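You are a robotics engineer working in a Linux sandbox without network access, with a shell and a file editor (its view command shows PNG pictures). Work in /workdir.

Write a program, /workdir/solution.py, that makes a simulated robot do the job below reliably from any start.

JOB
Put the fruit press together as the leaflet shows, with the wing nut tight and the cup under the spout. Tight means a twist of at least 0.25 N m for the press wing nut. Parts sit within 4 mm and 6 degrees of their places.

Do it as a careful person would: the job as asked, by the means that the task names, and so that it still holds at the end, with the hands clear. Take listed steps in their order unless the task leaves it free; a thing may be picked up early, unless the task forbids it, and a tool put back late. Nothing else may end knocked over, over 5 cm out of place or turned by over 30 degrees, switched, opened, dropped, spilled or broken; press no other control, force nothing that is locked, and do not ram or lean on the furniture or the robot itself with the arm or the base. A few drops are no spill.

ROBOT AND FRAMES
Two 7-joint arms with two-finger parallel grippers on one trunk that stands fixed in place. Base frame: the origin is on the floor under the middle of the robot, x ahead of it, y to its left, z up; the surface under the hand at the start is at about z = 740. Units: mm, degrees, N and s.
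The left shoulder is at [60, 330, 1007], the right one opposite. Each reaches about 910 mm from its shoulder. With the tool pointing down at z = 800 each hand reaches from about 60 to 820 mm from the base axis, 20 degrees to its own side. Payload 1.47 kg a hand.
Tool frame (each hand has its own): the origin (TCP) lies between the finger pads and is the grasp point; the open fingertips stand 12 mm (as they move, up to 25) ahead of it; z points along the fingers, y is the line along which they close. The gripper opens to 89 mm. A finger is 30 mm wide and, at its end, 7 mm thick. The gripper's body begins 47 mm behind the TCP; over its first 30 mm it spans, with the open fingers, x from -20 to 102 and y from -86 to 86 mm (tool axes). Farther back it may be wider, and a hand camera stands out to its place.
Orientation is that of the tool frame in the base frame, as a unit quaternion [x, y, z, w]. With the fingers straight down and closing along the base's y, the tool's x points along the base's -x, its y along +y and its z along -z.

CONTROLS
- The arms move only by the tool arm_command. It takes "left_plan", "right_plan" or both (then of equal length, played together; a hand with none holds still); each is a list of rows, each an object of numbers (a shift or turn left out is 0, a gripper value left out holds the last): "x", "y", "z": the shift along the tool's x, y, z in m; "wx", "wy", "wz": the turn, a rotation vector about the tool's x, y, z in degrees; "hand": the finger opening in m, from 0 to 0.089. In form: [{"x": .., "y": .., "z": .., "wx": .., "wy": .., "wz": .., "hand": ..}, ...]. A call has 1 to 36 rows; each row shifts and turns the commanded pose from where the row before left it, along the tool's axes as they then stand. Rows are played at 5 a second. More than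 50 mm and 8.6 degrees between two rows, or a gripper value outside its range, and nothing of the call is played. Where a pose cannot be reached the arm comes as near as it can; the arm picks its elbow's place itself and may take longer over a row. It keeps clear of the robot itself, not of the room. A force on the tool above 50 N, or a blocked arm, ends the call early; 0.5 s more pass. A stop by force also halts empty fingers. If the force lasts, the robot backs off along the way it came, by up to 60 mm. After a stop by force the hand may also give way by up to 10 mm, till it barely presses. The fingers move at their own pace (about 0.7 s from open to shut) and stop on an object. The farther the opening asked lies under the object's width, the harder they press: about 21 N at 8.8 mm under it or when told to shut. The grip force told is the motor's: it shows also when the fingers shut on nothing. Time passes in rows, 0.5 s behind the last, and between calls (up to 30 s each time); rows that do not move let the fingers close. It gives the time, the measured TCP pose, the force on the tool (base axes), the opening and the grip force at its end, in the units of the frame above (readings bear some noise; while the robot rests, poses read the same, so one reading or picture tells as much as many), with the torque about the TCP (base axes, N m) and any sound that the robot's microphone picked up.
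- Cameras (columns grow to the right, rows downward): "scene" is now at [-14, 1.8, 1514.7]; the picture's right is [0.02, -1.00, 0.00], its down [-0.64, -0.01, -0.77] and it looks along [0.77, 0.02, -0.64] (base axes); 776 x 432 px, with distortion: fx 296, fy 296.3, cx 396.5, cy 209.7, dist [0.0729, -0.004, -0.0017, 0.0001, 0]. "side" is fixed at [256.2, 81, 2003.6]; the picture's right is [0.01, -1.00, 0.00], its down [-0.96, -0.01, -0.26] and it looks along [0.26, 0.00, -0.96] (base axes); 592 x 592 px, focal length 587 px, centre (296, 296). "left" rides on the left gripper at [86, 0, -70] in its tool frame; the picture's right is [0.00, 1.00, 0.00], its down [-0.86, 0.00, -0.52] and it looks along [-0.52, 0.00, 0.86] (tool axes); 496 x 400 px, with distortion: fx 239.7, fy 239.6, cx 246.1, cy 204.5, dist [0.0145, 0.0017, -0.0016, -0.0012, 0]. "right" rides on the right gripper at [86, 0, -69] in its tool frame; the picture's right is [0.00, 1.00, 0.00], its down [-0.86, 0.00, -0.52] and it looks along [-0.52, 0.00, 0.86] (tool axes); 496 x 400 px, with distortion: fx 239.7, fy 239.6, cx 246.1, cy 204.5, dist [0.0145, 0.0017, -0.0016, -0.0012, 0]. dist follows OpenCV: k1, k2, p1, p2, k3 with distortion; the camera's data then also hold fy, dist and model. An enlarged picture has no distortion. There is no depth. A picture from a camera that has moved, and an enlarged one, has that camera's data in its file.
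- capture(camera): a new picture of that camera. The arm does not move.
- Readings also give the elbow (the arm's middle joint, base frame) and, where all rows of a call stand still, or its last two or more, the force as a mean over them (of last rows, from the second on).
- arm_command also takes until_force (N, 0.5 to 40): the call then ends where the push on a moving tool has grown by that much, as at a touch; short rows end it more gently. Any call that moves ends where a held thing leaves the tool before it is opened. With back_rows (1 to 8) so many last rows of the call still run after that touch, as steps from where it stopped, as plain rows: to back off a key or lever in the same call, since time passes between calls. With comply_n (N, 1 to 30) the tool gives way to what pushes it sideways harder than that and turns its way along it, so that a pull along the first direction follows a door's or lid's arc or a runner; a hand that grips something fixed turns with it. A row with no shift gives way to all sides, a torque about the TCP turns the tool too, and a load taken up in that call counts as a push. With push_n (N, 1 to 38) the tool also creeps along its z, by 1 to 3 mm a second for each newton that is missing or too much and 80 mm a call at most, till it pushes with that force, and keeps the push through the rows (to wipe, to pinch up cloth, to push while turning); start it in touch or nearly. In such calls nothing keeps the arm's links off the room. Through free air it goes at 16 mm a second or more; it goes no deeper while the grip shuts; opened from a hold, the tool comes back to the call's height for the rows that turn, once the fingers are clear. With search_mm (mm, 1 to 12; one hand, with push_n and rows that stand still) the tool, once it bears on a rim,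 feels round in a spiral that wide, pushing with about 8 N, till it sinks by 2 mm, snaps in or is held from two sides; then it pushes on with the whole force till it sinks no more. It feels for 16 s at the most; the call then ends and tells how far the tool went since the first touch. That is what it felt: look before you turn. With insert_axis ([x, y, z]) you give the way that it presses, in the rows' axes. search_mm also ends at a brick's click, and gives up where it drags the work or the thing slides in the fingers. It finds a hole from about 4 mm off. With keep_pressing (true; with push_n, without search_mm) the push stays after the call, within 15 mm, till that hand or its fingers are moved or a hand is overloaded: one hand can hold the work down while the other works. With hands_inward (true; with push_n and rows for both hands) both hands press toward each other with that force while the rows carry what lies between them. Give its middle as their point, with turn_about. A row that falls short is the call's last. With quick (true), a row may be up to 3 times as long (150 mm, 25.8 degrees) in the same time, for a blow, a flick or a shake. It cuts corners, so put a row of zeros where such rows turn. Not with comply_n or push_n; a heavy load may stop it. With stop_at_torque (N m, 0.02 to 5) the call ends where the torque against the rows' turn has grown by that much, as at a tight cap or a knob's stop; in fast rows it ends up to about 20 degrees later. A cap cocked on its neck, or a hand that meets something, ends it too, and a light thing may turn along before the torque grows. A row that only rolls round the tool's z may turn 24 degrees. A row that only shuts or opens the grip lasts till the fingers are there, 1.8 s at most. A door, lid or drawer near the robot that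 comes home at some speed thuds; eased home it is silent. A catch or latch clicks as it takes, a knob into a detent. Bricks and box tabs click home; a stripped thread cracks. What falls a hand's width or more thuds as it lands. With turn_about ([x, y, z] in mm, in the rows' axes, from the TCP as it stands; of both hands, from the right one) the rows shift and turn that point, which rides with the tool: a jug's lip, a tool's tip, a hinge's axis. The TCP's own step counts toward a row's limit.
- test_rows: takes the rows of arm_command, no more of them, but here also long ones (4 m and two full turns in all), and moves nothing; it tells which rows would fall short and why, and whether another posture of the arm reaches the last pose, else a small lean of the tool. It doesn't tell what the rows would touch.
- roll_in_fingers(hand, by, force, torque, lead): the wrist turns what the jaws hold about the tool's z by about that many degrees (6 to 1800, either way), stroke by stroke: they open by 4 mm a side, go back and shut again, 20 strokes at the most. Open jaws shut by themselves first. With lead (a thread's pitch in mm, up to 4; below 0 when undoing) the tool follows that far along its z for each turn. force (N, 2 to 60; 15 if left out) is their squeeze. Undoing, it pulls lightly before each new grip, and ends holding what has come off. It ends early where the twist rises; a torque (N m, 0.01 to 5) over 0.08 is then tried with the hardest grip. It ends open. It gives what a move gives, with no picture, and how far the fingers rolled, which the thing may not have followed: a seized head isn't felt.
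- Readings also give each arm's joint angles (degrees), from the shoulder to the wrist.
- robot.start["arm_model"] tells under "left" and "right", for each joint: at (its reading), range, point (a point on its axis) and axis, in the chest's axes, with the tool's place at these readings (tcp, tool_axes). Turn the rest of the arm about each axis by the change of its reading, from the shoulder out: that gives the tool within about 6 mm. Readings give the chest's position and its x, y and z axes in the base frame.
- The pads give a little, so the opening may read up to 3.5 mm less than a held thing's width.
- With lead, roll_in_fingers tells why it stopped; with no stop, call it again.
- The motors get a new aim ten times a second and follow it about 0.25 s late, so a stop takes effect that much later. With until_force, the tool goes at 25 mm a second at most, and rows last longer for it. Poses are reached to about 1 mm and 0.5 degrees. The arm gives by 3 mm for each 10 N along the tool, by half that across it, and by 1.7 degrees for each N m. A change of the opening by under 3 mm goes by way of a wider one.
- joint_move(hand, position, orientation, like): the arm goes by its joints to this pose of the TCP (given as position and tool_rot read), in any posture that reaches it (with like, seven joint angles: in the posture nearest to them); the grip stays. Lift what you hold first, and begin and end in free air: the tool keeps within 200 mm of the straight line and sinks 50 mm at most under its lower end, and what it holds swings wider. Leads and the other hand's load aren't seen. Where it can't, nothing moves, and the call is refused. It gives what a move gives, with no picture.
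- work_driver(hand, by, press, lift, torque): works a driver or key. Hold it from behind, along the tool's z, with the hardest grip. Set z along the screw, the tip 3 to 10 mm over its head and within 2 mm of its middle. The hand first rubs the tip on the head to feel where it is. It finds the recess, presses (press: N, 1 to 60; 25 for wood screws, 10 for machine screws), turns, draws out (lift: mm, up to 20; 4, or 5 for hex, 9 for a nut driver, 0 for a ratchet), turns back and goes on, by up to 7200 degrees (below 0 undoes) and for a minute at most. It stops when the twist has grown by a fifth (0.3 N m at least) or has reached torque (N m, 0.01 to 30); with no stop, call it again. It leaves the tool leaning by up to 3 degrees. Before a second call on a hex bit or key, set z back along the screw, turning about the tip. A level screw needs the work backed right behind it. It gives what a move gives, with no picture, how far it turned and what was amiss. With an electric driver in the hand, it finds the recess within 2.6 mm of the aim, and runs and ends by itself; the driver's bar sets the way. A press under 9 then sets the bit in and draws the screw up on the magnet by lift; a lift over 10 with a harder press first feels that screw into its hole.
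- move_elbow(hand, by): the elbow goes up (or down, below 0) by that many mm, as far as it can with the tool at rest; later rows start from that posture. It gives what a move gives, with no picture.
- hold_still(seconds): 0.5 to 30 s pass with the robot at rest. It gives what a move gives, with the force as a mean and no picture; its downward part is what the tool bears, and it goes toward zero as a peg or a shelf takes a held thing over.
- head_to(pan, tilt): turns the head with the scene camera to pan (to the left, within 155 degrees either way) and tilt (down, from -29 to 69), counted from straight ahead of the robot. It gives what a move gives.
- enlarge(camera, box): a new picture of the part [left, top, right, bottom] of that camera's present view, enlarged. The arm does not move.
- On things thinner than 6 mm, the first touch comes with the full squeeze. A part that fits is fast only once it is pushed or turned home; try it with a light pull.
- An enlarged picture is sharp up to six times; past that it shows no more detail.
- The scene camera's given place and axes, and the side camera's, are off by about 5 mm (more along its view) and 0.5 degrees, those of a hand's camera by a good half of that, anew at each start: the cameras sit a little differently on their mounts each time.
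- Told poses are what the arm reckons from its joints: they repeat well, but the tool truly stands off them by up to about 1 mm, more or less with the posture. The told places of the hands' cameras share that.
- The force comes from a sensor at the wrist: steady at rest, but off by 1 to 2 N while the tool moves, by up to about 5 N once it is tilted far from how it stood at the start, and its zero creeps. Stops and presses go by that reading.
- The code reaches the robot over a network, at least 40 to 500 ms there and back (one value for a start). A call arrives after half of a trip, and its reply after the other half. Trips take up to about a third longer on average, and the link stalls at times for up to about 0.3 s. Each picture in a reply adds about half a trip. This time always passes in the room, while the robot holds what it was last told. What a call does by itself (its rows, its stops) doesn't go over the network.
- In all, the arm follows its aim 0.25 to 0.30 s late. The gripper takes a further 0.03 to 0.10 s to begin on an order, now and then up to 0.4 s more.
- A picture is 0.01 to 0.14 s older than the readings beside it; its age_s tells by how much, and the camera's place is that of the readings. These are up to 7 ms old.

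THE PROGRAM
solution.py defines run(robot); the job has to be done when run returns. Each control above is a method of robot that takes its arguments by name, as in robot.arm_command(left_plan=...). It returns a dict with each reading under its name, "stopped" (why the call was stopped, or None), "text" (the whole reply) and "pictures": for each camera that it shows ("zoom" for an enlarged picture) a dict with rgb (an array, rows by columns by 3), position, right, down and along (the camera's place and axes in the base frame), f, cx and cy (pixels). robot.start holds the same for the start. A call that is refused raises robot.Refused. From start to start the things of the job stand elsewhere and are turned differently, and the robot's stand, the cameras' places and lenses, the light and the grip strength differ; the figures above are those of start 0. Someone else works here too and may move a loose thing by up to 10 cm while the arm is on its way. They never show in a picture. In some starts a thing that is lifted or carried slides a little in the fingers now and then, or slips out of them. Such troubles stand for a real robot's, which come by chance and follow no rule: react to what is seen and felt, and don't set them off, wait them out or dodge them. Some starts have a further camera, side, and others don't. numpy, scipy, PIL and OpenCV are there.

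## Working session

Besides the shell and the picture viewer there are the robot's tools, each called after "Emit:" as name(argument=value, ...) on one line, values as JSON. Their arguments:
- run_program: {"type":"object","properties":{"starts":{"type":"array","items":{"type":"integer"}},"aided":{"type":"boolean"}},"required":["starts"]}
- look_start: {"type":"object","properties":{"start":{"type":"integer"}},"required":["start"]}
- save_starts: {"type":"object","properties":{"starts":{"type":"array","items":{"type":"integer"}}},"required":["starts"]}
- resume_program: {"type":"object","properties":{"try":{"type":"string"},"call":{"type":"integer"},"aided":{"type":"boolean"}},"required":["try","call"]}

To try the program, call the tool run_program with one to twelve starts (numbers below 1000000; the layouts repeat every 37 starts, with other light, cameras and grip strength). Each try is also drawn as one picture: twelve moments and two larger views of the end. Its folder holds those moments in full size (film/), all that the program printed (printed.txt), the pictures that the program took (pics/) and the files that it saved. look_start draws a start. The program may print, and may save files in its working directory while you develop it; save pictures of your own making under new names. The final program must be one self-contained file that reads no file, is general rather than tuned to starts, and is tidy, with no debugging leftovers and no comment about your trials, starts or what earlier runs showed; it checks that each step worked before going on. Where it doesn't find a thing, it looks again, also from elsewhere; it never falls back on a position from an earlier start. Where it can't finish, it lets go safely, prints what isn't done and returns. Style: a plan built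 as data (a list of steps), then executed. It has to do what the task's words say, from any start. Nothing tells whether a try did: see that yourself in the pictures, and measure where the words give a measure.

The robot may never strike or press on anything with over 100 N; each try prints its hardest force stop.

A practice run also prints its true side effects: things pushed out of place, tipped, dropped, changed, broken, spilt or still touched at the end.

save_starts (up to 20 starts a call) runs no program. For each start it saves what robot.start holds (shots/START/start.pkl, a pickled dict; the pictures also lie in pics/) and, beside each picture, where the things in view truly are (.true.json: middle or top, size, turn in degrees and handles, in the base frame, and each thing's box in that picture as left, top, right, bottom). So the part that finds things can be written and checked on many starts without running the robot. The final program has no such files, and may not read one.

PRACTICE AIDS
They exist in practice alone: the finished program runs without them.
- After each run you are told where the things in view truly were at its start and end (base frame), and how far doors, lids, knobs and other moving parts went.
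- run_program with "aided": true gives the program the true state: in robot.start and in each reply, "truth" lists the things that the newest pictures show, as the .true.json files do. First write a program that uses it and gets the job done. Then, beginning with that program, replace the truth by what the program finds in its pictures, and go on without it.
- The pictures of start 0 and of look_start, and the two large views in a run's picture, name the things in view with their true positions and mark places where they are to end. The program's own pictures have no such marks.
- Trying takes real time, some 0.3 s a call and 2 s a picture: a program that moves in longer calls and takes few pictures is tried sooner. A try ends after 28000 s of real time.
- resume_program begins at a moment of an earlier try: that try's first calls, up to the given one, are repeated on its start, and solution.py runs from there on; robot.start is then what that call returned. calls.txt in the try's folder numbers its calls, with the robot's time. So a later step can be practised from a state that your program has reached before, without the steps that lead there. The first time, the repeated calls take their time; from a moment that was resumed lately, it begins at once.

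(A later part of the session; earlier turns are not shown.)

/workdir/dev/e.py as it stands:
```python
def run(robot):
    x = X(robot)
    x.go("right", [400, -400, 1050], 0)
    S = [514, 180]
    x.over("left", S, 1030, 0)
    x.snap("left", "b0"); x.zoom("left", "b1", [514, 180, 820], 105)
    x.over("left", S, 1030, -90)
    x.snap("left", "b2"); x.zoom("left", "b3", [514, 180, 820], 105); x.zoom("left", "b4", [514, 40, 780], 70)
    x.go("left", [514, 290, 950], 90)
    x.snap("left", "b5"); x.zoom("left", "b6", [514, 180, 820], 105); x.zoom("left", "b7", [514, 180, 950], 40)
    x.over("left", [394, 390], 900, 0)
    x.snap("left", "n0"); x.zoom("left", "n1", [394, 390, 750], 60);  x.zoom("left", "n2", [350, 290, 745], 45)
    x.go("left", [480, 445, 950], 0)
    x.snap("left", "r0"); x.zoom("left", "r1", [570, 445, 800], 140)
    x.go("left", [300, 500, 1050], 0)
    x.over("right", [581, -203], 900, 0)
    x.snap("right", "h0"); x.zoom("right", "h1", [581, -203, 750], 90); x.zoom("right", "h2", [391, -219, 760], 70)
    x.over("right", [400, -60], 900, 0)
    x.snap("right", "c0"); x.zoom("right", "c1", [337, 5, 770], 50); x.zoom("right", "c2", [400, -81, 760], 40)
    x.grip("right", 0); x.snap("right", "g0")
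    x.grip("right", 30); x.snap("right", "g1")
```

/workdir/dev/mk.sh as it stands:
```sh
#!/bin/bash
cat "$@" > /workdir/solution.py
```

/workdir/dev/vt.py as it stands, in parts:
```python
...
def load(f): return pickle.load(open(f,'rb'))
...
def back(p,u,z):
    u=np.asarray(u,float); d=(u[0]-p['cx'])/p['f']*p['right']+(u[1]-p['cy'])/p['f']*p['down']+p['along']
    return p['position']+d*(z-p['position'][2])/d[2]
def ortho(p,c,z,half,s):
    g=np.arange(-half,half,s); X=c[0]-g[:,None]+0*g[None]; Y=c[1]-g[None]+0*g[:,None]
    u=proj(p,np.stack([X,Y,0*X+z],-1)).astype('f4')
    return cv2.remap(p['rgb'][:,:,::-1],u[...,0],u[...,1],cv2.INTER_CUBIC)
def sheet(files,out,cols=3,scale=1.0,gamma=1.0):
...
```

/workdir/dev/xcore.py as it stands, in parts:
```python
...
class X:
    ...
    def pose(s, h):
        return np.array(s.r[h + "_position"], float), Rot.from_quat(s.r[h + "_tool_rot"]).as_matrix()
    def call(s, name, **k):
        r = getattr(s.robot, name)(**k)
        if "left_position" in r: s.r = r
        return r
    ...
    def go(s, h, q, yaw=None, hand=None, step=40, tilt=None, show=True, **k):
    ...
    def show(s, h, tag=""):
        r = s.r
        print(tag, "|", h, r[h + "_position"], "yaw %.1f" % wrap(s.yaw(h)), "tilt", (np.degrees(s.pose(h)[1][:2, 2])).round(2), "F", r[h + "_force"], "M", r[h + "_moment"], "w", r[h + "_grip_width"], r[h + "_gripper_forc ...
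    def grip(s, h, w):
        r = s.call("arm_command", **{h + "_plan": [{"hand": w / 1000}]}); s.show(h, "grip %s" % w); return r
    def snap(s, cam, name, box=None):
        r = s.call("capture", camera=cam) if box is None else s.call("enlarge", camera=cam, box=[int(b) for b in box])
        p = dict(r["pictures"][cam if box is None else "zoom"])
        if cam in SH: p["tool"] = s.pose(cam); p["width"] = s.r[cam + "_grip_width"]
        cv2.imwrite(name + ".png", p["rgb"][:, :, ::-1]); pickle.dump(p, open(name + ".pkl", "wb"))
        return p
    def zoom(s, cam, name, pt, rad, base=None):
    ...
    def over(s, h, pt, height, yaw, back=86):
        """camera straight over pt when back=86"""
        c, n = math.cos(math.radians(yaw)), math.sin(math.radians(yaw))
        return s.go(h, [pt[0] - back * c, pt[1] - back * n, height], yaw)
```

Emit:
run_program(starts=[19])

```text
start 19: the program crashed; ended at 15 s after 8 calls; force stops 0; side effects: none; picture: runs/003_start19/film.png
truly, at the start (base frame, mm): fruit press base middle [516.0, 146.0, 857.0], turned -91.0 degrees; press slat middle [497.0, 527.0, 803.0], turned -83.0 degrees; press slat middle [504.0, 467.0, 803.0], turned -83.0 degrees; press slat middle [511.0, 408.0, 803.0], turned -83.0 degrees; press slat middle [518.0, 348.0, 803.0], turned -83.0 degrees; press slat middle [562.0, 535.0, 803.0], turned -83.0 degrees; press slat middle [569.0, 475.0, 803.0], turned -83.0 degrees; press slat middle [576.0, 415.0, 803.0], turned -83.0 degrees; press slat middle [583.0, 356.0, 803.0], turned -83.0 degrees; press slat middle [628.0, 542.0, 803.0], turned -83.0 degrees; press slat middle [635.0, 483.0, 803.0], turned -83.0 degrees; press slat middle [642.0, 423.0, 803.0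], turned -83.0 degrees; press slat middle [649.0, 364.0, 803.0], turned -83.0 degrees; pressing plate middle [391.0, -219.0, 760.0], turned 22.0 degrees; spacer block middle [400.0, -81.0, 755.0], turned -152.0 degrees; spacer block middle [354.0, 153.0, 755.0], turned 16.0 degrees
truly, at the end (base frame, mm): fruit press base middle [516.0, 146.0, 857.0], turned -91.0 degrees; press slat middle [497.0, 527.0, 803.0], turned -83.0 degrees; press slat middle [504.0, 467.0, 803.0], turned -83.0 degrees; press slat middle [511.0, 408.0, 803.0], turned -83.0 degrees; press slat middle [518.0, 348.0, 803.0], turned -83.0 degrees; press slat middle [562.0, 535.0, 803.0], turned -83.0 degrees; press slat middle [569.0, 475.0, 803.0], turned -83.0 degrees; press slat middle [576.0, 415.0, 803.0], turned -83.0 degrees; press slat middle [583.0, 356.0, 803.0], turned -83.0 degrees; press slat middle [628.0, 542.0, 803.0], turned -83.0 degrees; press slat middle [635.0, 483.0, 803.0], turned -83.0 degrees; press slat middle [642.0, 423.0, 803.0], turned -83.0 degrees; press slat middle [649.0, 364.0, 803.0], turned -83.0 degrees; pressing plate middle [391.0, -219.0, 760.0], turned 22.0 degrees; spacer block middle [400.0, -81.0, 755.0], turned -152.0 degrees; spacer block middle [354.0, 153.0, 755.0], turned 16.0 degrees
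go [ 400. -400. 1050.] err [0.3 0.  0.4] | right [400.3, -400.0, 1050.4] yaw -0.2 tilt [0.23 0.11] F [-0.1, 0.0, -0.1] M [0.0, -0.01, 0.0] w 88.8 0.0 q [-7.1, -26.0, -3.7, 128.1, -1.5, 77.6, -9.9] None t 5.3 
go [ 428.  180. 1030.] err [0.4 0.  0.6] | left [428.4, 180.0, 1030.6] yaw -0.2 tilt [-0.11  0.11] F [0.2, -0.2, -0.2] M [0.02, 0.03, 0.0] w 88.8 0.1 q [9.4, -15.9, 11.4, 122.5, 3.2, 73.3, 19.1] None t 10.6 
go [ 514.  266. 1030.] err [-0.6  1.1 -0.8] | left [513.4, 267.1, 1029.2] yaw -89.8 tilt [-0.16 -0.  ] F [-0.3, -0.3, -0.2] M [0.04, -0.03, 0.01] w 88.8 0.0 q [10.6, -4.0, -2.6, 111.1, -0.1, 73.0, -81.8] None t 14.2 
Traceback (most recent call last):
  File "solution.py", line 84, in run
    x.snap("left", "b2"); x.zoom("left", "b3", [514, 180, 820], 105); x.zoom("left", "b4", [514, 40, 780], 70)
                                                                      ~~~~~~^^^^^^^^^^^^^^^^^^^^^^^^^^^^^^^^^^
  File "solution.py", line 72, in zoom
    return s.snap(cam, name, [max(0, u[0] - rr * W / H), max(0, u[1] - rr), min(W, u[0] + rr * W / H), min(H, u[1] + rr)])
           ~~~~~~^^^^^^^^^^^^^^^^^^^^^^^^^^^^^^^^^^^^^^^^^^^^^^^^^^^^^^^^^^^^^^^^^^^^^^^^^^^^^^^^^^^^^^^^^^^^^^^^^^^^^^^^^
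  File "solution.py", line 57, in snap
    r = s.call("capture", camera=cam) if box is None else s.call("enlarge", camera=cam, box=[int(b) for b in box])
                                                          ~~~~~~^^^^^^^^^^^^^^^^^^^^^^^^^^^^^^^^^^^^^^^^^^^^^^^^^^
  File "solution.py", line 18, in call
    r = getattr(s.robot, name)(**k)
Refused: -54 is not a number from 0 to 400
```

```bash
cd /workdir; python3 - <<'EOF'
s=open('dev/xcore.py').read()
s=s.replace("        return s.snap(cam, name, [max(0, u[0]","        u = np.clip(u, 5, [W - 5, H - 5])\n        return s.snap(cam, name, [max(0, u[0]")
open('dev/xcore.py','w').write(s)
s=open('dev/e.py').read()
s=s.replace('; x.zoom("left", "b4", [514, 40, 780], 70)','').replace('x.zoom("left", "b1", [514, 180, 820], 105)','x.zoom("left", "b1", [514, 180, 820], 105); x.zoom("left", "b4", [514, 40, 780], 70)').replace('x.over("left", S, 1030, 0)','x.over("left", S, 1030, 0, 130)').replace('x.over("left", S, 1030, -90)','x.over("left", S, 1030, -90, 20)').replace('x.over("left", S, 1030, 0, 130)','x.over("left", S, 1030, 0, 40)').replace('x.go("left", [514, 290, 950], 90)','x.go("left", [420, 180, 1030], 180); x.go("left", [420, 180, 900], 180)').replace("900, 0)","900, 0, 20)")
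open('dev/e.py','w').write(s)
EOF
dev/mk.sh dev/xcore.py dev/e.py
```

```text
(no output)
```

Emit:
run_program(starts=[19], aided=true)

```text
start 19: the program ran to its end; ended at 41 s after 33 calls; force stops 0; side effects: none; picture: runs/004_start19/film.png
truly, at the start (base frame, mm): fruit press base middle [516.0, 146.0, 857.0], turned -91.0 degrees; press slat middle [497.0, 527.0, 803.0], turned -83.0 degrees; press slat middle [504.0, 467.0, 803.0], turned -83.0 degrees; press slat middle [511.0, 408.0, 803.0], turned -83.0 degrees; press slat middle [518.0, 348.0, 803.0], turned -83.0 degrees; press slat middle [562.0, 535.0, 803.0], turned -83.0 degrees; press slat middle [569.0, 475.0, 803.0], turned -83.0 degrees; press slat middle [576.0, 415.0, 803.0], turned -83.0 degrees; press slat middle [583.0, 356.0, 803.0], turned -83.0 degrees; press slat middle [628.0, 542.0, 803.0], turned -83.0 degrees; press slat middle [635.0, 483.0, 803.0], turned -83.0 degrees; press slat middle [642.0, 423.0, 803.0], turned -83.0 degrees; press slat middle [649.0, 364.0, 803.0], turned -83.0 degrees; pressing plate middle [391.0, -219.0, 760.0], turned 22.0 degrees; spacer block middle [400.0, -81.0, 755.0], turned -152.0 degrees; spacer block middle [354.0, 153.0, 755.0], turned 16.0 degrees
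truly, at the end (base frame, mm): fruit press base middle [516.0, 146.0, 857.0], turned -91.0 degrees; press slat middle [497.0, 527.0, 803.0], turned -83.0 degrees; press slat middle [504.0, 467.0, 803.0], turned -83.0 degrees; press slat middle [511.0, 408.0, 803.0], turned -83.0 degrees; press slat middle [518.0, 348.0, 803.0], turned -83.0 degrees; press slat middle [562.0, 535.0, 803.0], turned -83.0 degrees; press slat middle [569.0, 475.0, 803.0], turned -83.0 degrees; press slat middle [576.0, 415.0, 803.0], turned -83.0 degrees; press slat middle [583.0, 356.0, 803.0], turned -83.0 degrees; press slat middle [628.0, 542.0, 803.0], turned -83.0 degrees; press slat middle [635.0, 483.0, 803.0], turned -83.0 degrees; press slat middle [642.0, 423.0, 803.0], turned -83.0 degrees; press slat middle [649.0, 364.0, 803.0], turned -83.0 degrees; pressing plate middle [391.0, -219.0, 760.0], turned 22.0 degrees; spacer block middle [400.0, -81.0, 755.0], turned -152.0 degrees; spacer block middle [354.0, 153.0, 755.0], turned 16.0 degrees
go [ 400. -400. 1050.] err [0.3 0.  0.4] | right [400.3, -400.0, 1050.4] yaw -0.2 tilt [0.23 0.11] F [-0.1, 0.0, -0.1] M [0.0, -0.01, 0.0] w 88.8 0.0 q [-7.1, -26.0, -3.7, 128.1, -1.5, 77.6, -9.9] None t 5.3 
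go [ 474.  180. 1030.] err [ 0.8 -0.1  0.3] | left [474.8, 179.9, 1030.3] yaw -0.2 tilt [-0.11  0.  ] F [0.1, -0.4, -0.1] M [0.05, 0.02, 0.0] w 88.8 0.1 q [4.8, -7.4, 14.2, 114.3, 1.9, 73.0, 18.1] None t 10.6 
go [ 514.  200. 1030.] err [-0.2  0.   0. ] | left [513.8, 200.0, 1030.0] yaw -89.8 tilt [0.16 0.  ] F [0.0, -0.2, 0.0] M [0.03, 0.0, 0.0] w 88.8 0.1 q [6.5, -1.4, 9.3, 108.1, 0.2, 73.2, -74.0] None t 14.5 
go [ 420.  180. 1030.] err [-0.8  0.3  0.3] | left [419.2, 180.3, 1030.3] yaw 179.8 tilt [ 0.23 -0.12] F [0.1, -0.3, 0.1] M [0.05, 0.02, 0.0] w 88.8 0.1 q [16.1, -17.6, 5.7, 124.4, 1.9, 72.9, -159.2] None t 18.1 
go [420. 180. 900.] err [ 0.3 -0.1  0.3] | left [420.3, 179.9, 900.3] yaw -180.0 tilt [-0.23  0.  ] F [0.1, -0.1, 0.4] M [0.01, 0.0, 0.0] w 88.8 0.0 q [16.6, -10.0, 5.9, 139.3, 1.4, 50.9, -158.6] None t 19.6 
go [374. 390. 900.] err [-1.8 -0.1 -0.5] | left [372.2, 389.9, 899.5] yaw 0.3 tilt [ 0.   -0.11] F [-0.2, 0.0, 0.0] M [0.01, -0.03, 0.0] w 88.8 0.1 q [-22.4, -25.5, 11.3, 152.7, 6.2, 52.5, -15.6] None t 25.7 
go [480. 445. 950.] err [0.  0.4 0.1] | left [480.0, 445.4, 950.1] yaw 0.2 tilt [-0.11 -0.11] F [-0.1, 0.1, -0.1] M [0.0, -0.02, 0.01] w 88.8 0.0 q [-25.2, -5.3, 9.5, 125.6, 1.1, 59.7, -16.1] None t 27.9 
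go [ 300.  500. 1050.] err [ 0.2 -0.1  0.6] | left [300.2, 499.9, 1050.6] yaw -0.5 tilt [0.12 0.46] F [-0.1, -0.2, -0.1] M [0.04, -0.01, 0.0] w 88.8 0.1 q [-33.2, -36.9, -1.4, 135.7, -1.1, 80.8, -34.4] None t 30.4 
go [ 561. -203.  900.] err [-0.6 -1.2  0.5] | right [560.4, -204.2, 900.5] yaw -0.1 tilt [-0.23  0.  ] F [0.0, -0.1, 0.1] M [0.01, 0.0, 0.0] w 88.8 0.0 q [4.1, 13.0, 10.7, 112.3, -2.9, 55.2, 16.3] None t 33.4 
go [380. -60. 900.] err [ 0.5 -0.4 -1.2] | right [380.5, -60.4, 898.8] yaw 0.2 tilt [0.11 0.  ] F [-0.3, -0.3, 0.2] M [0.05, -0.04, 0.0] w 88.8 0.1 q [17.0, -5.0, 22.8, 134.1, 2.4, 50.5, 38.0] None t 36.9 
grip 0 | right [380.5, -60.4, 898.7] yaw 0.2 tilt [0.11 0.  ] F [-0.4, 0.0, 0.3] M [0.0, -0.06, 0.0] w 0.0 16.4 q [17.0, -5.0, 22.8, 134.1, 2.4, 50.5, 38.0] None t 39.2 
grip 30 | right [380.5, -60.4, 898.7] yaw 0.2 tilt [0.11 0.  ] F [-0.3, -0.1, 0.2] M [0.01, -0.04, 0.0] w 30.0 0.0 q [17.0, -5.0, 22.8, 134.1, 2.4, 50.5, 38.0] None t 40.8
```

```bash
cd /workdir/runs/004_start19; python3 ../../dev/vt.py 3 1 0.75 b0.png b1.png b4.png b2.png b3.png b5.png b6.png b7.png r1.png; cp /workdir/tmp/s.png /workdir/tmp/s1.png;  python3 ../../dev/vt.py 3 1 0.75 n0.png n1.png n2.png h1.png h2.png c1.png c2.png g0.png g1.png
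```

```text
(no output)
```

View /workdir/tmp/s1.png

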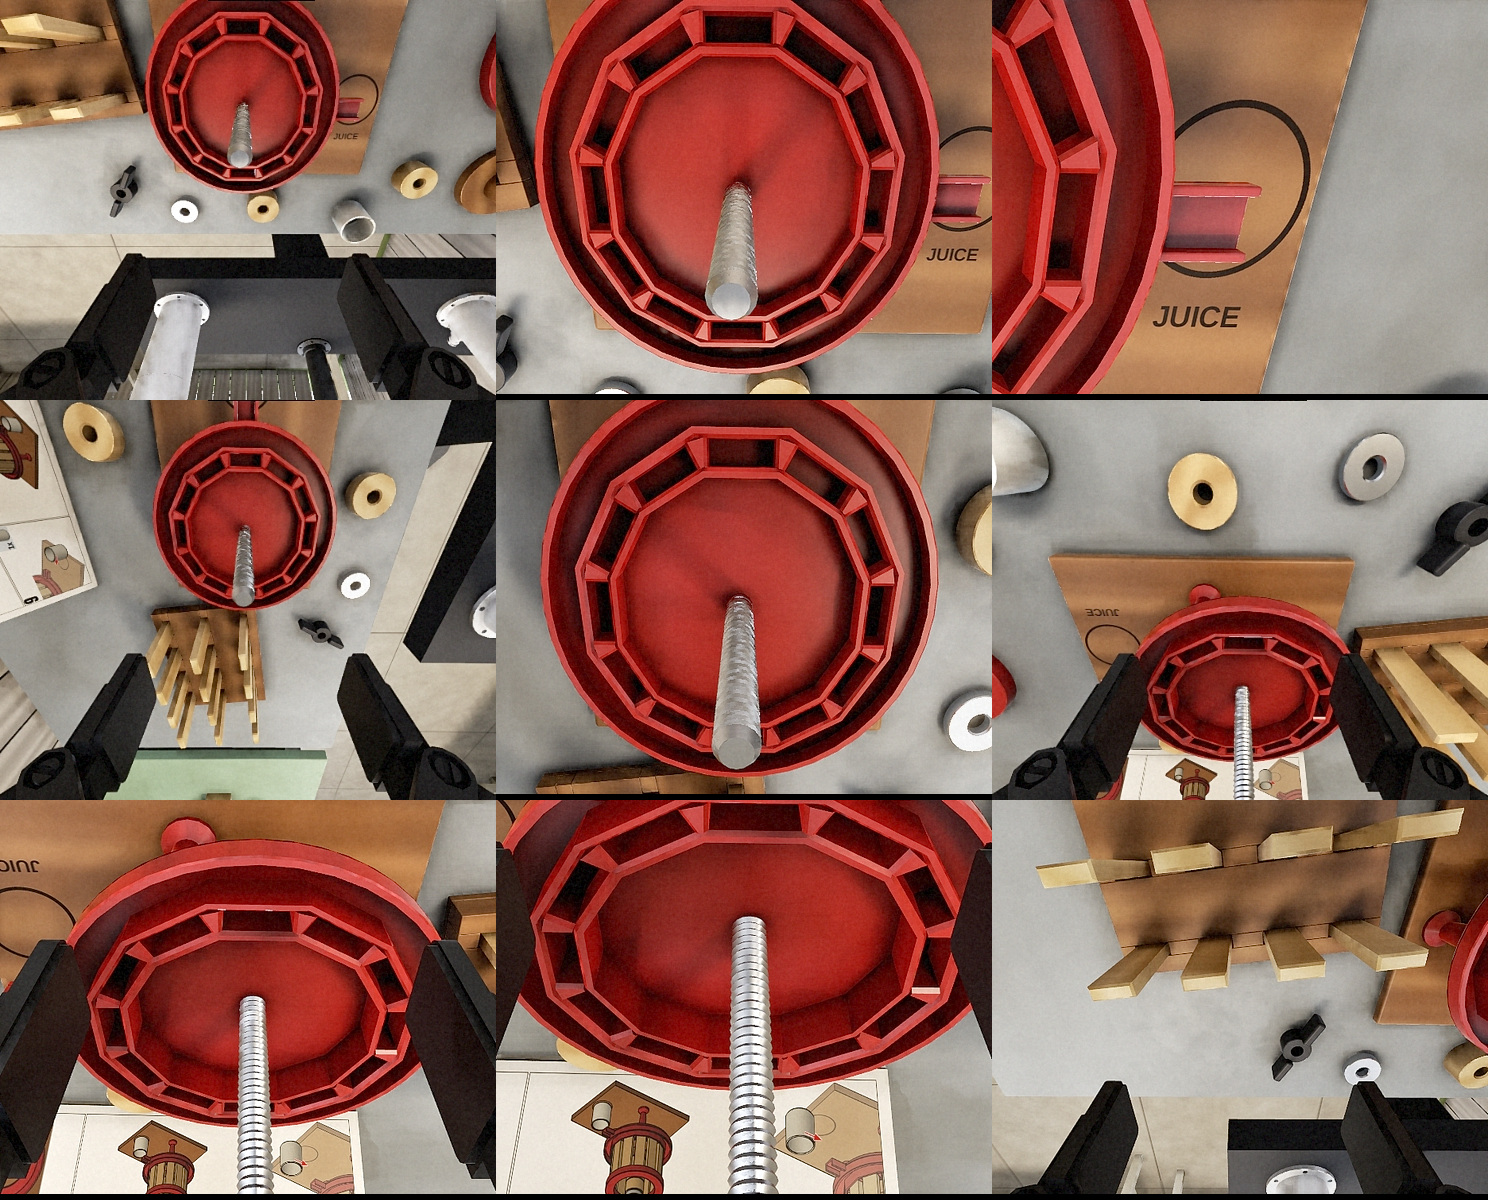

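View /workdir/tmp/s.png

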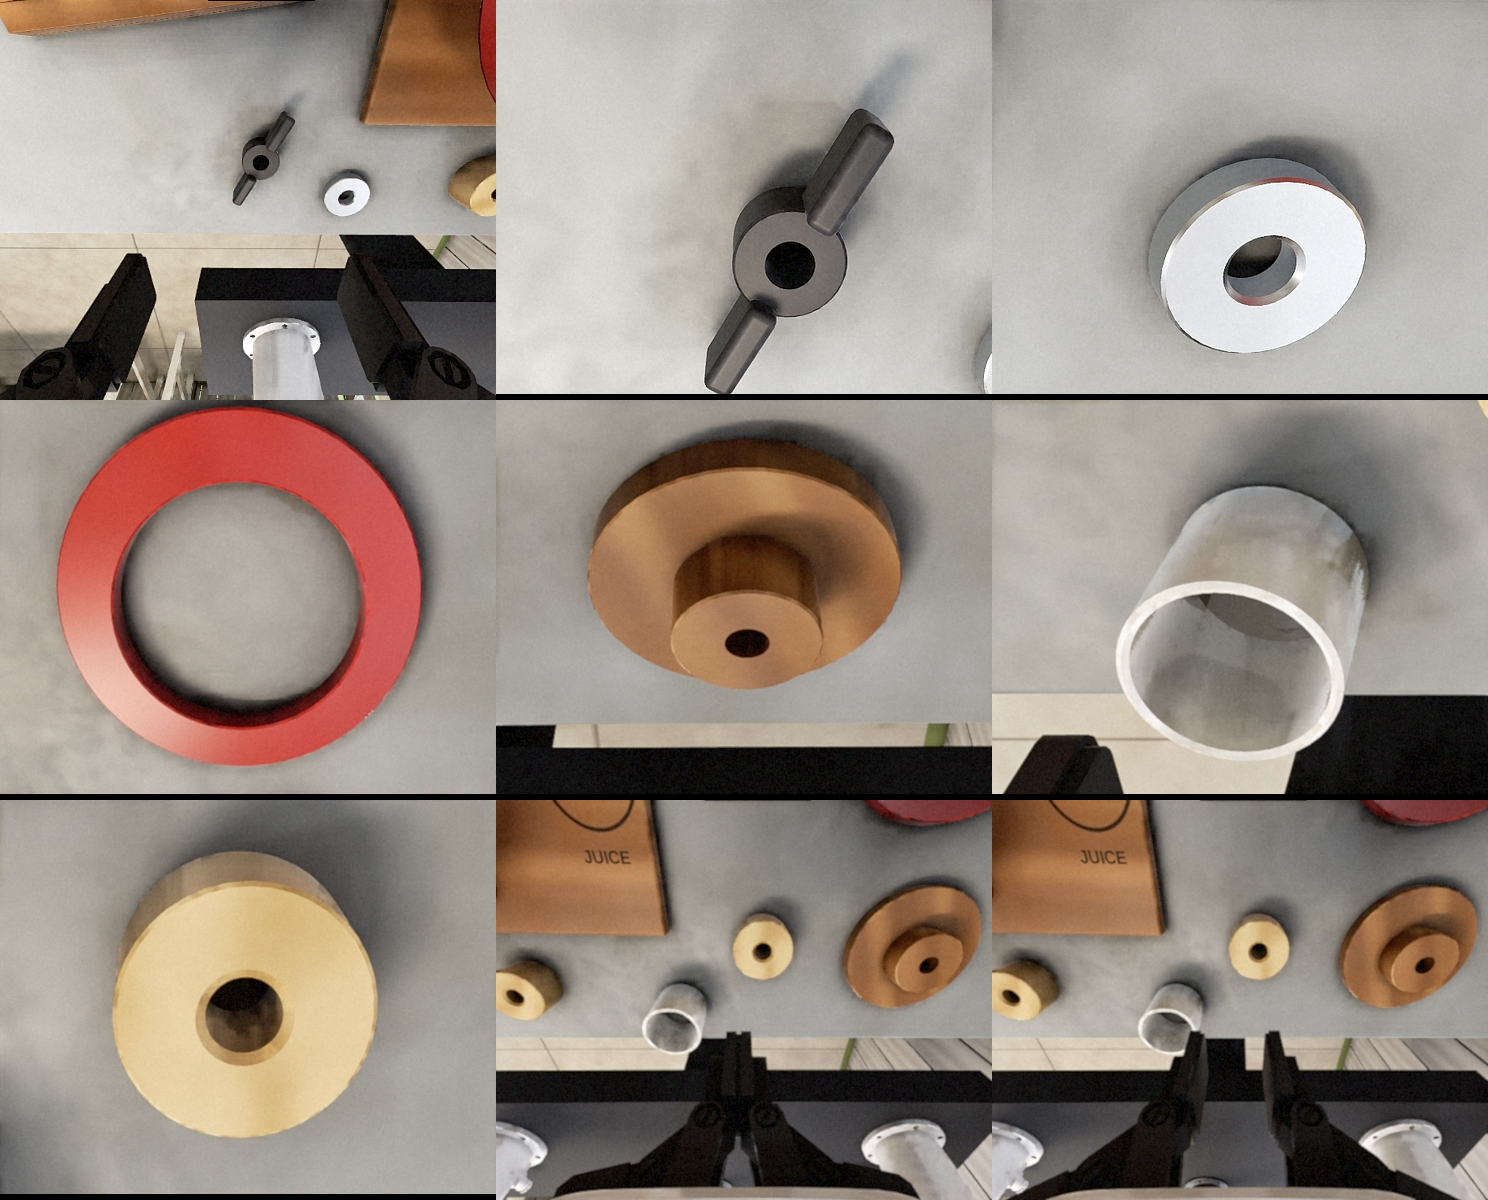

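```bash
cd /workdir/runs/004_start19; cat > /workdir/tmp/o.py <<'EOF'
import sys; sys.path.insert(0,'/workdir/dev')
from vt import *
P={n:load(n+'.pkl') for n in ['b1','b3','b6','b7','b4','n1','n2','h1','h2','c1','c2','n0','b0','b2','b5','r1','r0']}
for n in ['b1','b3','b6']: print(n,{k:v for k,v in P[n].items() if k!='rgb'})
def tri(obs):
    A=np.zeros((3,3));b=np.zeros(3)
    for n,u in obs:
        p=P[n]; d=back(p,u,0)-p['position']; d/=np.linalg.norm(d); M=np.eye(3)-np.outer(d,d); A+=M; b+=M@p['position']
    return np.linalg.solve(A,b)
# scale of pocket ring vs height
def grid(o,half,s,step=10):
    o=(255*(o/255.)**0.7).astype('u1')
    n=o.shape[0]
    for g in range(-int(half//step)*step,half,step):
        i=int(round((g+half)/s)); c=(0,255,0) if g%50==0 else (255,255,0)
        cv2.line(o,(i,n//2-4),(i,n//2+4),c,1); cv2.line(o,(n//2-4,i),(n//2+4,i),c,1)
    return o
ims=[]
for z in (835,845):
  for n in ['b1','b3','b6']:
    ims.append(grid(ortho(P[n],[516,183],z,110,0.4),110,0.4))
sheet(ims,'/workdir/tmp/s.png',3)
EOF
python3 /workdir/tmp/o.py
```

```text
b1 {'position': array([ 561.1,  179.5, 1100.7]), 'right': array([-1.7e-03, -1.0e+00,  1.0e-04]), 'down': array([-0.8549,  0.0014,  0.5189]), 'along': array([-5.189e-01,  8.000e-04, -8.549e-01]), 'f': 503.6, 'cx': 247.7, 'cy': 397.0, 'age_s': 0.1, 'tool': (array([ 474.8,  179.9, 1030.3]), array([[ 9.99990e-01, -3.99998e-03, -1.99999e-03],
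       [-3.99998e-03, -9.99992e-01,  3.99998e-06],
       [-1.99999e-03,  3.99998e-06, -9.99998e-01]])), 'width': 88.8}
b3 {'position': array([ 514.1,  113.4, 1100.5]), 'right': array([-1.0e+00, -1.8e-03, -7.0e-04]), 'down': array([-0.002 ,  0.8559,  0.5171]), 'along': array([-3.000e-04,  5.171e-01, -8.559e-01]), 'f': 521.2, 'cx': 246.5, 'cy': 364.7, 'age_s': 0.101, 'tool': (array([ 513.8,  200. , 1030. ]), array([[ 2.82884300e-03, -9.99991998e-01,  2.82884300e-03],
       [-9.99995999e-01, -2.82884300e-03,  4.00119236e-06],
       [ 4.00119236e-06, -2.82884300e-03, -9.99995999e-01]])), 'width': 88.8}
b6 {'position': array([334.5, 178.7, 971.1]), 'right': array([-8.6e-03,  1.0e+00,  2.0e-04]), 'down': array([0.8583, 0.0073, 0.5131]), 'along': array([ 0.513 ,  0.0045, -0.8583]), 'f': 418.5, 'cx': 246.7, 'cy': 54.9, 'age_s': 0.086, 'tool': (array([420.3, 179.9, 900.3]), array([[-0.999992  ,  0.        , -0.00399998],
       [ 0.        ,  1.        ,  0.        ],
       [ 0.00399998,  0.        , -0.999992  ]])), 'width': 88.8}
```

View /workdir/tmp/s.png

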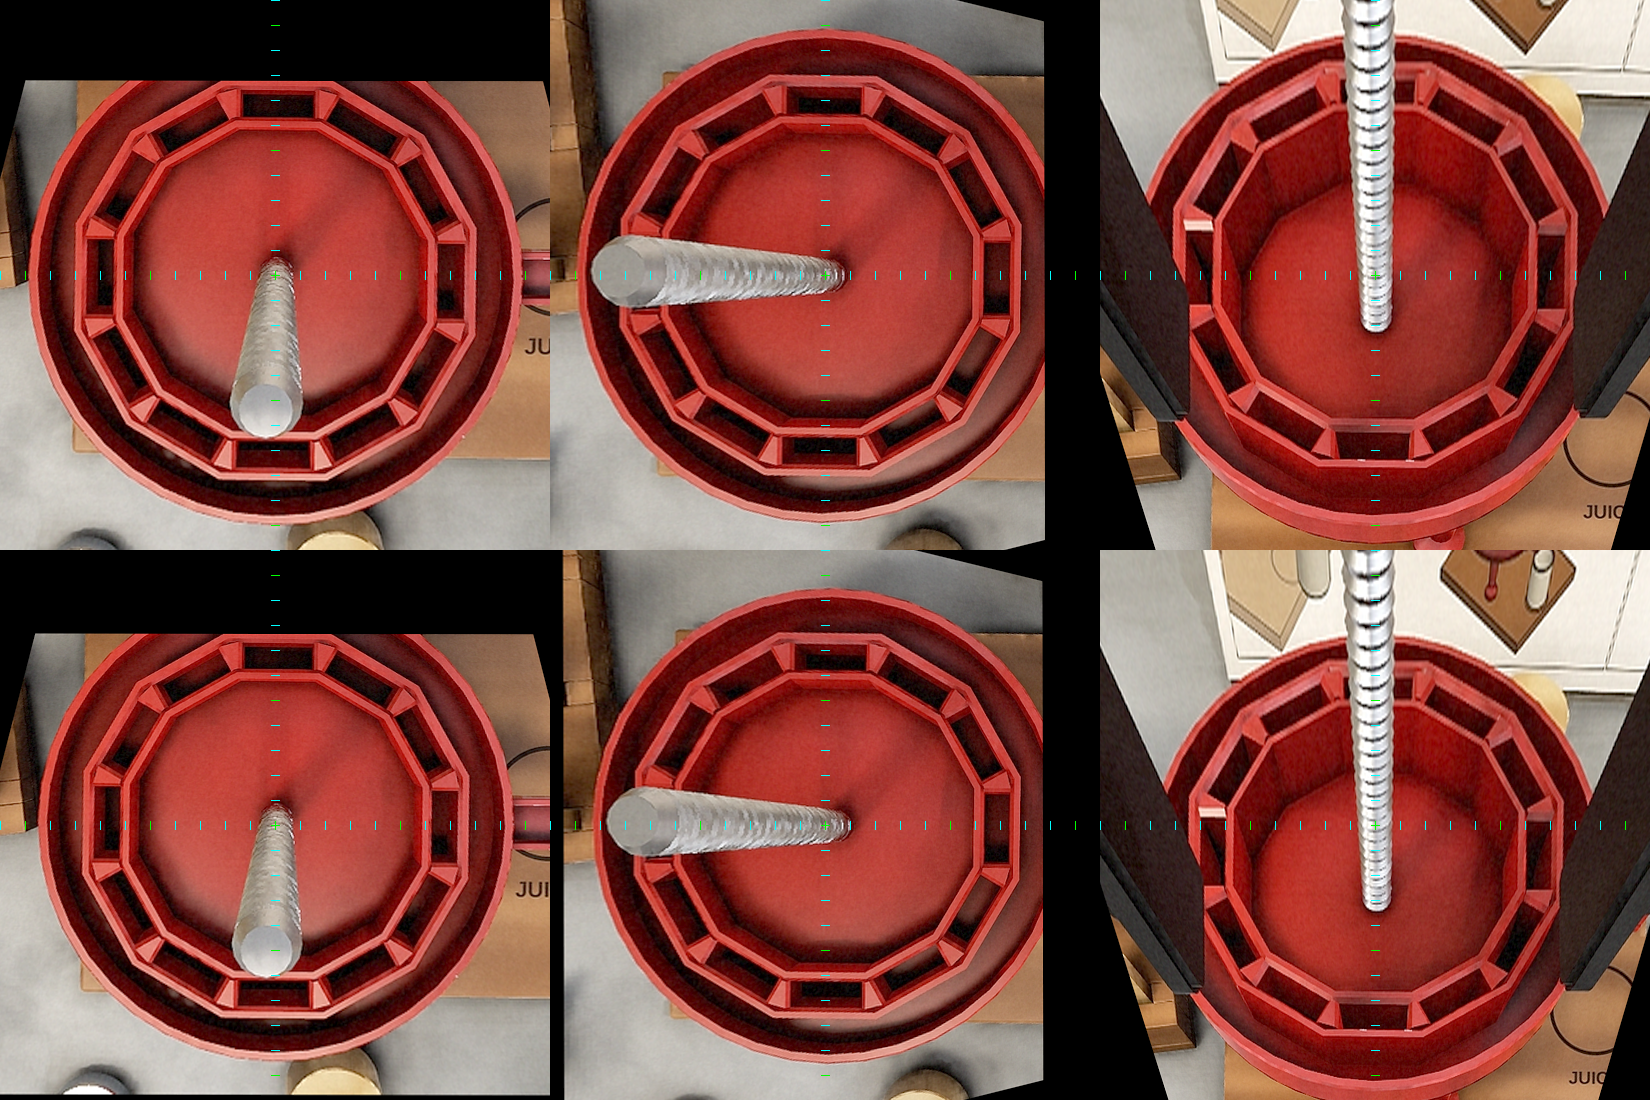

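```bash
cd /workdir; cat > dev/e.py <<'EOF'
def run(robot):
    x = X(robot)
    def truth(): print("  TRUTH", [(t["name"], t["centre"], t["yaw"]) for t in x.r.get("truth", []) if "base" in t["name"]])
    x.go("right", [400, -200, 1000], 0)
    for z in (780, 950, 1050):
        p, R = x.pose("right")
        rows = x.rows("right", [(np.array([600., -330, z]), R)] + [(np.array([700. + 5 * i, -330, z]), R) for i in range(22)])
        r = robot.test_rows(right_plan=rows); print(z, r["text"][:700], [k for k in r])
    x.go("right", [470, -40, 900], 0, hand=0)
    x.go("right", [470, -40, 790], 0)
    x.go("right", [470, -40, 750], 0, step=5, until_force=3)
    x.call("hold_still", seconds=0.5); x.show("right", "still")
    p = x.pose("right")[0]
    x.call("arm_command", right_plan=[{"z": 0.003}]); x.show("right", "+3")
    x.call("arm_command", right_plan=[{"z": 0.0}]); x.show("right", "+0")
    x.call("arm_command", right_plan=[{"z": 0.0}]); x.show("right", "+0")
    x.call("arm_command", right_plan=[{"z": 0.002}]); x.show("right", "+2")
    x.call("arm_command", right_plan=[{"z": -0.002}]); x.show("right", "-2")
    x.go("right", p + [0, 0, 4], 0)
    r = x.go("right", [470, 20, p[2] + 4], 0, step=5, until_force=25); print(r["text"]); truth()
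    x.go("right", [470, -40, p[2] + 4], 0)
    x.go("right", [470, -40, 900], 0, hand=60)
    x.go("right", [581, -203, 900], 0)
    b = x.snap("right", "h0")
    x.go("right", [581, -273, 900], 0)
    x.go("right", [581, -273, 764], 0, step=20)
    x.snap("right", "h1")
    x.grip("right", 0)
    x.go("right", [581, -273, 850], 0, step=15)
    x.call("hold_still", seconds=0.5); x.show("right", "still")
    x.snap("right", "h2")
    x.go("right", [450, -100, 1050], 0)
    x.go("right", [400, -50, 1080], 0, tilt=[-75, 0, 0])
    b = x.snap("scene", "s0")
    x.zoom("scene", "s1", x.pose("right")[0], 150, b)
    x.go("left", [350, 330, 1050], 90)
    x.go("left", [350, 330, 1050], 90, tilt=[0, -60, 0])
    x.snap("left", "l0"); x.zoom("left", "l1", x.pose("right")[0] + [0, 0, 60], 110)
    x.go("right", [400, -50, 1080], 0, tilt=[75, 0, 0])
    x.zoom("scene", "s2", x.pose("right")[0], 150, b)
    x.snap("left", "l2"); x.zoom("left", "l3", x.pose("right")[0] + [0, 0, -40], 110)
EOF
dev/mk.sh dev/xcore.py dev/e.py
```

```text
(no output)
```

Emit:
run_program(starts=[19], aided=true)

```text
start 19: the program ran to its end; ended at 53 s after 38 calls; force stops 0; side effects: press hoop is still touched; picture: runs/005_start19/film.png
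truly, at the start (base frame, mm): fruit press base middle [516.0, 146.0, 857.0], turned -91.0 degrees; press slat middle [497.0, 527.0, 803.0], turned -83.0 degrees; press slat middle [504.0, 467.0, 803.0], turned -83.0 degrees; press slat middle [511.0, 408.0, 803.0], turned -83.0 degrees; press slat middle [518.0, 348.0, 803.0], turned -83.0 degrees; press slat middle [562.0, 535.0, 803.0], turned -83.0 degrees; press slat middle [569.0, 475.0, 803.0], turned -83.0 degrees; press slat middle [576.0, 415.0, 803.0], turned -83.0 degrees; press slat middle [583.0, 356.0, 803.0], turned -83.0 degrees; press slat middle [628.0, 542.0, 803.0], turned -83.0 degrees; press slat middle [635.0, 483.0, 803.0], turned -83.0 degrees; press slat middle [642.0, 423.0, 803.0], turned -83.0 degrees; press slat middle [649.0, 364.0, 803.0], turned -83.0 degrees; pressing plate middle [391.0, -219.0, 760.0], turned 22.0 degrees; spacer block middle [400.0, -81.0, 755.0], turned -152.0 degrees; spacer block middle [354.0, 153.0, 755.0], turned 16.0 degrees
truly, at the end (base frame, mm): fruit press base middle [516.0, 146.0, 857.0], turned -91.0 degrees; press slat middle [497.0, 527.0, 803.0], turned -83.0 degrees; press slat middle [504.0, 467.0, 803.0], turned -83.0 degrees; press slat middle [511.0, 408.0, 803.0], turned -83.0 degrees; press slat middle [518.0, 348.0, 803.0], turned -83.0 degrees; press slat middle [562.0, 535.0, 803.0], turned -83.0 degrees; press slat middle [569.0, 475.0, 803.0], turned -83.0 degrees; press slat middle [576.0, 415.0, 803.0], turned -83.0 degrees; press slat middle [583.0, 356.0, 803.0], turned -83.0 degrees; press slat middle [628.0, 542.0, 803.0], turned -83.0 degrees; press slat middle [635.0, 483.0, 803.0], turned -83.0 degrees; press slat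 middle [642.0, 423.0, 803.0], turned -83.0 degrees; press slat middle [649.0, 364.0, 803.0], turned -83.0 degrees; pressing plate middle [391.0, -219.0, 760.0], turned 22.0 degrees; spacer block middle [400.0, -81.0, 755.0], turned -152.0 degrees; spacer block middle [354.0, 153.0, 755.0], turned 16.0 degrees
1.2, 34.7, 43.1] None t 23.4 
go [470. -40. 900.] err [-0.1 -0.4  0. ] | right [469.9, -40.4, 900.0] yaw -0.1 tilt [0.23 0.34] F [-0.1, -0.3, -0.2] M [0.02, -0.02, 0.01] w 60.0 0.0 q [18.0, 10.5, 18.0, 116.2, -3.9, 53.5, 38.1] None t 24.9 
go [ 581. -203.  900.] err [ 1.  -1.   0.2] | right [582.0, -204.0, 900.2] yaw 0.0 tilt [-0.23 -0.11] F [0.3, -0.3, 0.0] M [0.04, 0.05, 0.01] w 60.5 0.1 q [5.1, 16.8, 9.4, 107.1, -3.3, 56.6, 15.9] None t 26.8 
go [ 581. -273.  900.] err [-0.5  0.7  0.1] | right [580.5, -272.3, 900.1] yaw -0.1 tilt [-0.34 -0.11] F [-0.1, -0.3, 0.1] M [0.04, -0.01, 0.01] w 60.5 0.1 q [0.0, 14.3, 6.9, 110.4, -2.1, 55.7, 7.9] None t 28.3 
go [ 581. -273.  764.] err [ 0.4  0.3 -0.4] | right [581.4, -272.7, 763.6] yaw -0.1 tilt [ 0.11 -0.  ] F [-0.4, -0.2, 0.5] M [0.04, -0.07, 0.0] w 60.5 0.1 q [1.0, 28.0, 5.5, 116.0, -4.5, 36.1, 9.5] None t 30.4 
grip 0 | right [582.1, -272.7, 765.3] yaw 0.0 tilt [0.23 0.  ] F [-0.3, 1.3, 2.6] M [0.2, 0.1, 0.04] w 26.9 19.5 q [0.8, 27.9, 5.6, 115.9, -4.4, 36.3, 9.2] None t 32.5 
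go [ 581. -273.  850.] err [-0.9 -0.5 -1.3] | right [580.1, -273.5, 848.7] yaw 0.1 tilt [-0.    0.11] F [-0.2, 0.1, -2.3] M [-0.2, -0.04, 0.0] w 26.9 19.7 q [0.2, 18.4, 6.4, 114.1, -2.7, 47.6, 8.0] None t 34.4 
still | right [580.3, -273.3, 848.6] yaw 0.1 tilt [0.11 0.  ] F [-0.3, -0.2, -2.2] M [-0.13, -0.05, 0.0] w 26.9 19.5 q [0.2, 18.4, 6.4, 114.1, -2.7, 47.6, 8.0] None t 35.5 
go [ 450. -100. 1050.] err [ 0.  -0.9  0.6] | right [450.0, -100.9, 1050.6] yaw 0.1 tilt [0. 0.] F [-0.6, -0.2, -2.2] M [-0.13, -0.09, 0.0] w 26.9 19.8 q [12.1, -5.5, 17.5, 109.0, 1.7, 76.3, 28.9] None t 38.2 
go [ 400.  -50. 1080.] err [-0.3  1.4  0.6] | right [399.7, -48.6, 1080.6] yaw 0.3 tilt [  0.07 -55.25] F [-0.1, 0.2, -3.4] M [-0.1, 0.02, 0.07] w 26.9 20.4 q [48.8, 41.8, 21.1, 61.6, -54.7, 145.5, 48.6] None t 41.0 
go [ 350.  330. 1050.] err [-0.3  0.1 -1. ] | left [349.7, 330.1, 1049.0] yaw 90.0 tilt [ 0.08 -0.08] F [-0.2, -0.1, -0.2] M [0.02, -0.02, 0.0] w 88.8 0.0 q [-8.9, -37.9, 6.4, 136.3, 4.1, 81.3, 85.6] None t 44.6 
go [ 350.  330. 1050.] err [ 0.3 -0.9  0.1] | left [350.3, 329.1, 1050.1] yaw 90.0 tilt [  0.1  -49.58] F [0.3, -0.8, 0.0] M [0.05, 0.03, -0.05] w 88.8 0.0 q [-5.3, -21.4, -28.9, 135.6, 39.4, 97.8, 53.3] None t 46.9 
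go [ 400.  -50. 1080.] err [ 0.8 -0.5 -0.1] | right [400.8, -50.5, 1079.9] yaw 0.5 tilt [ 0.18 55.2 ] F [0.3, -0.2, -2.0] M [-0.09, 0.05, 0.03] w 26.9 19.7 q [20.8, -20.5, -8.7, 142.7, 80.6, 69.4, -29.4] None t 51.9
```

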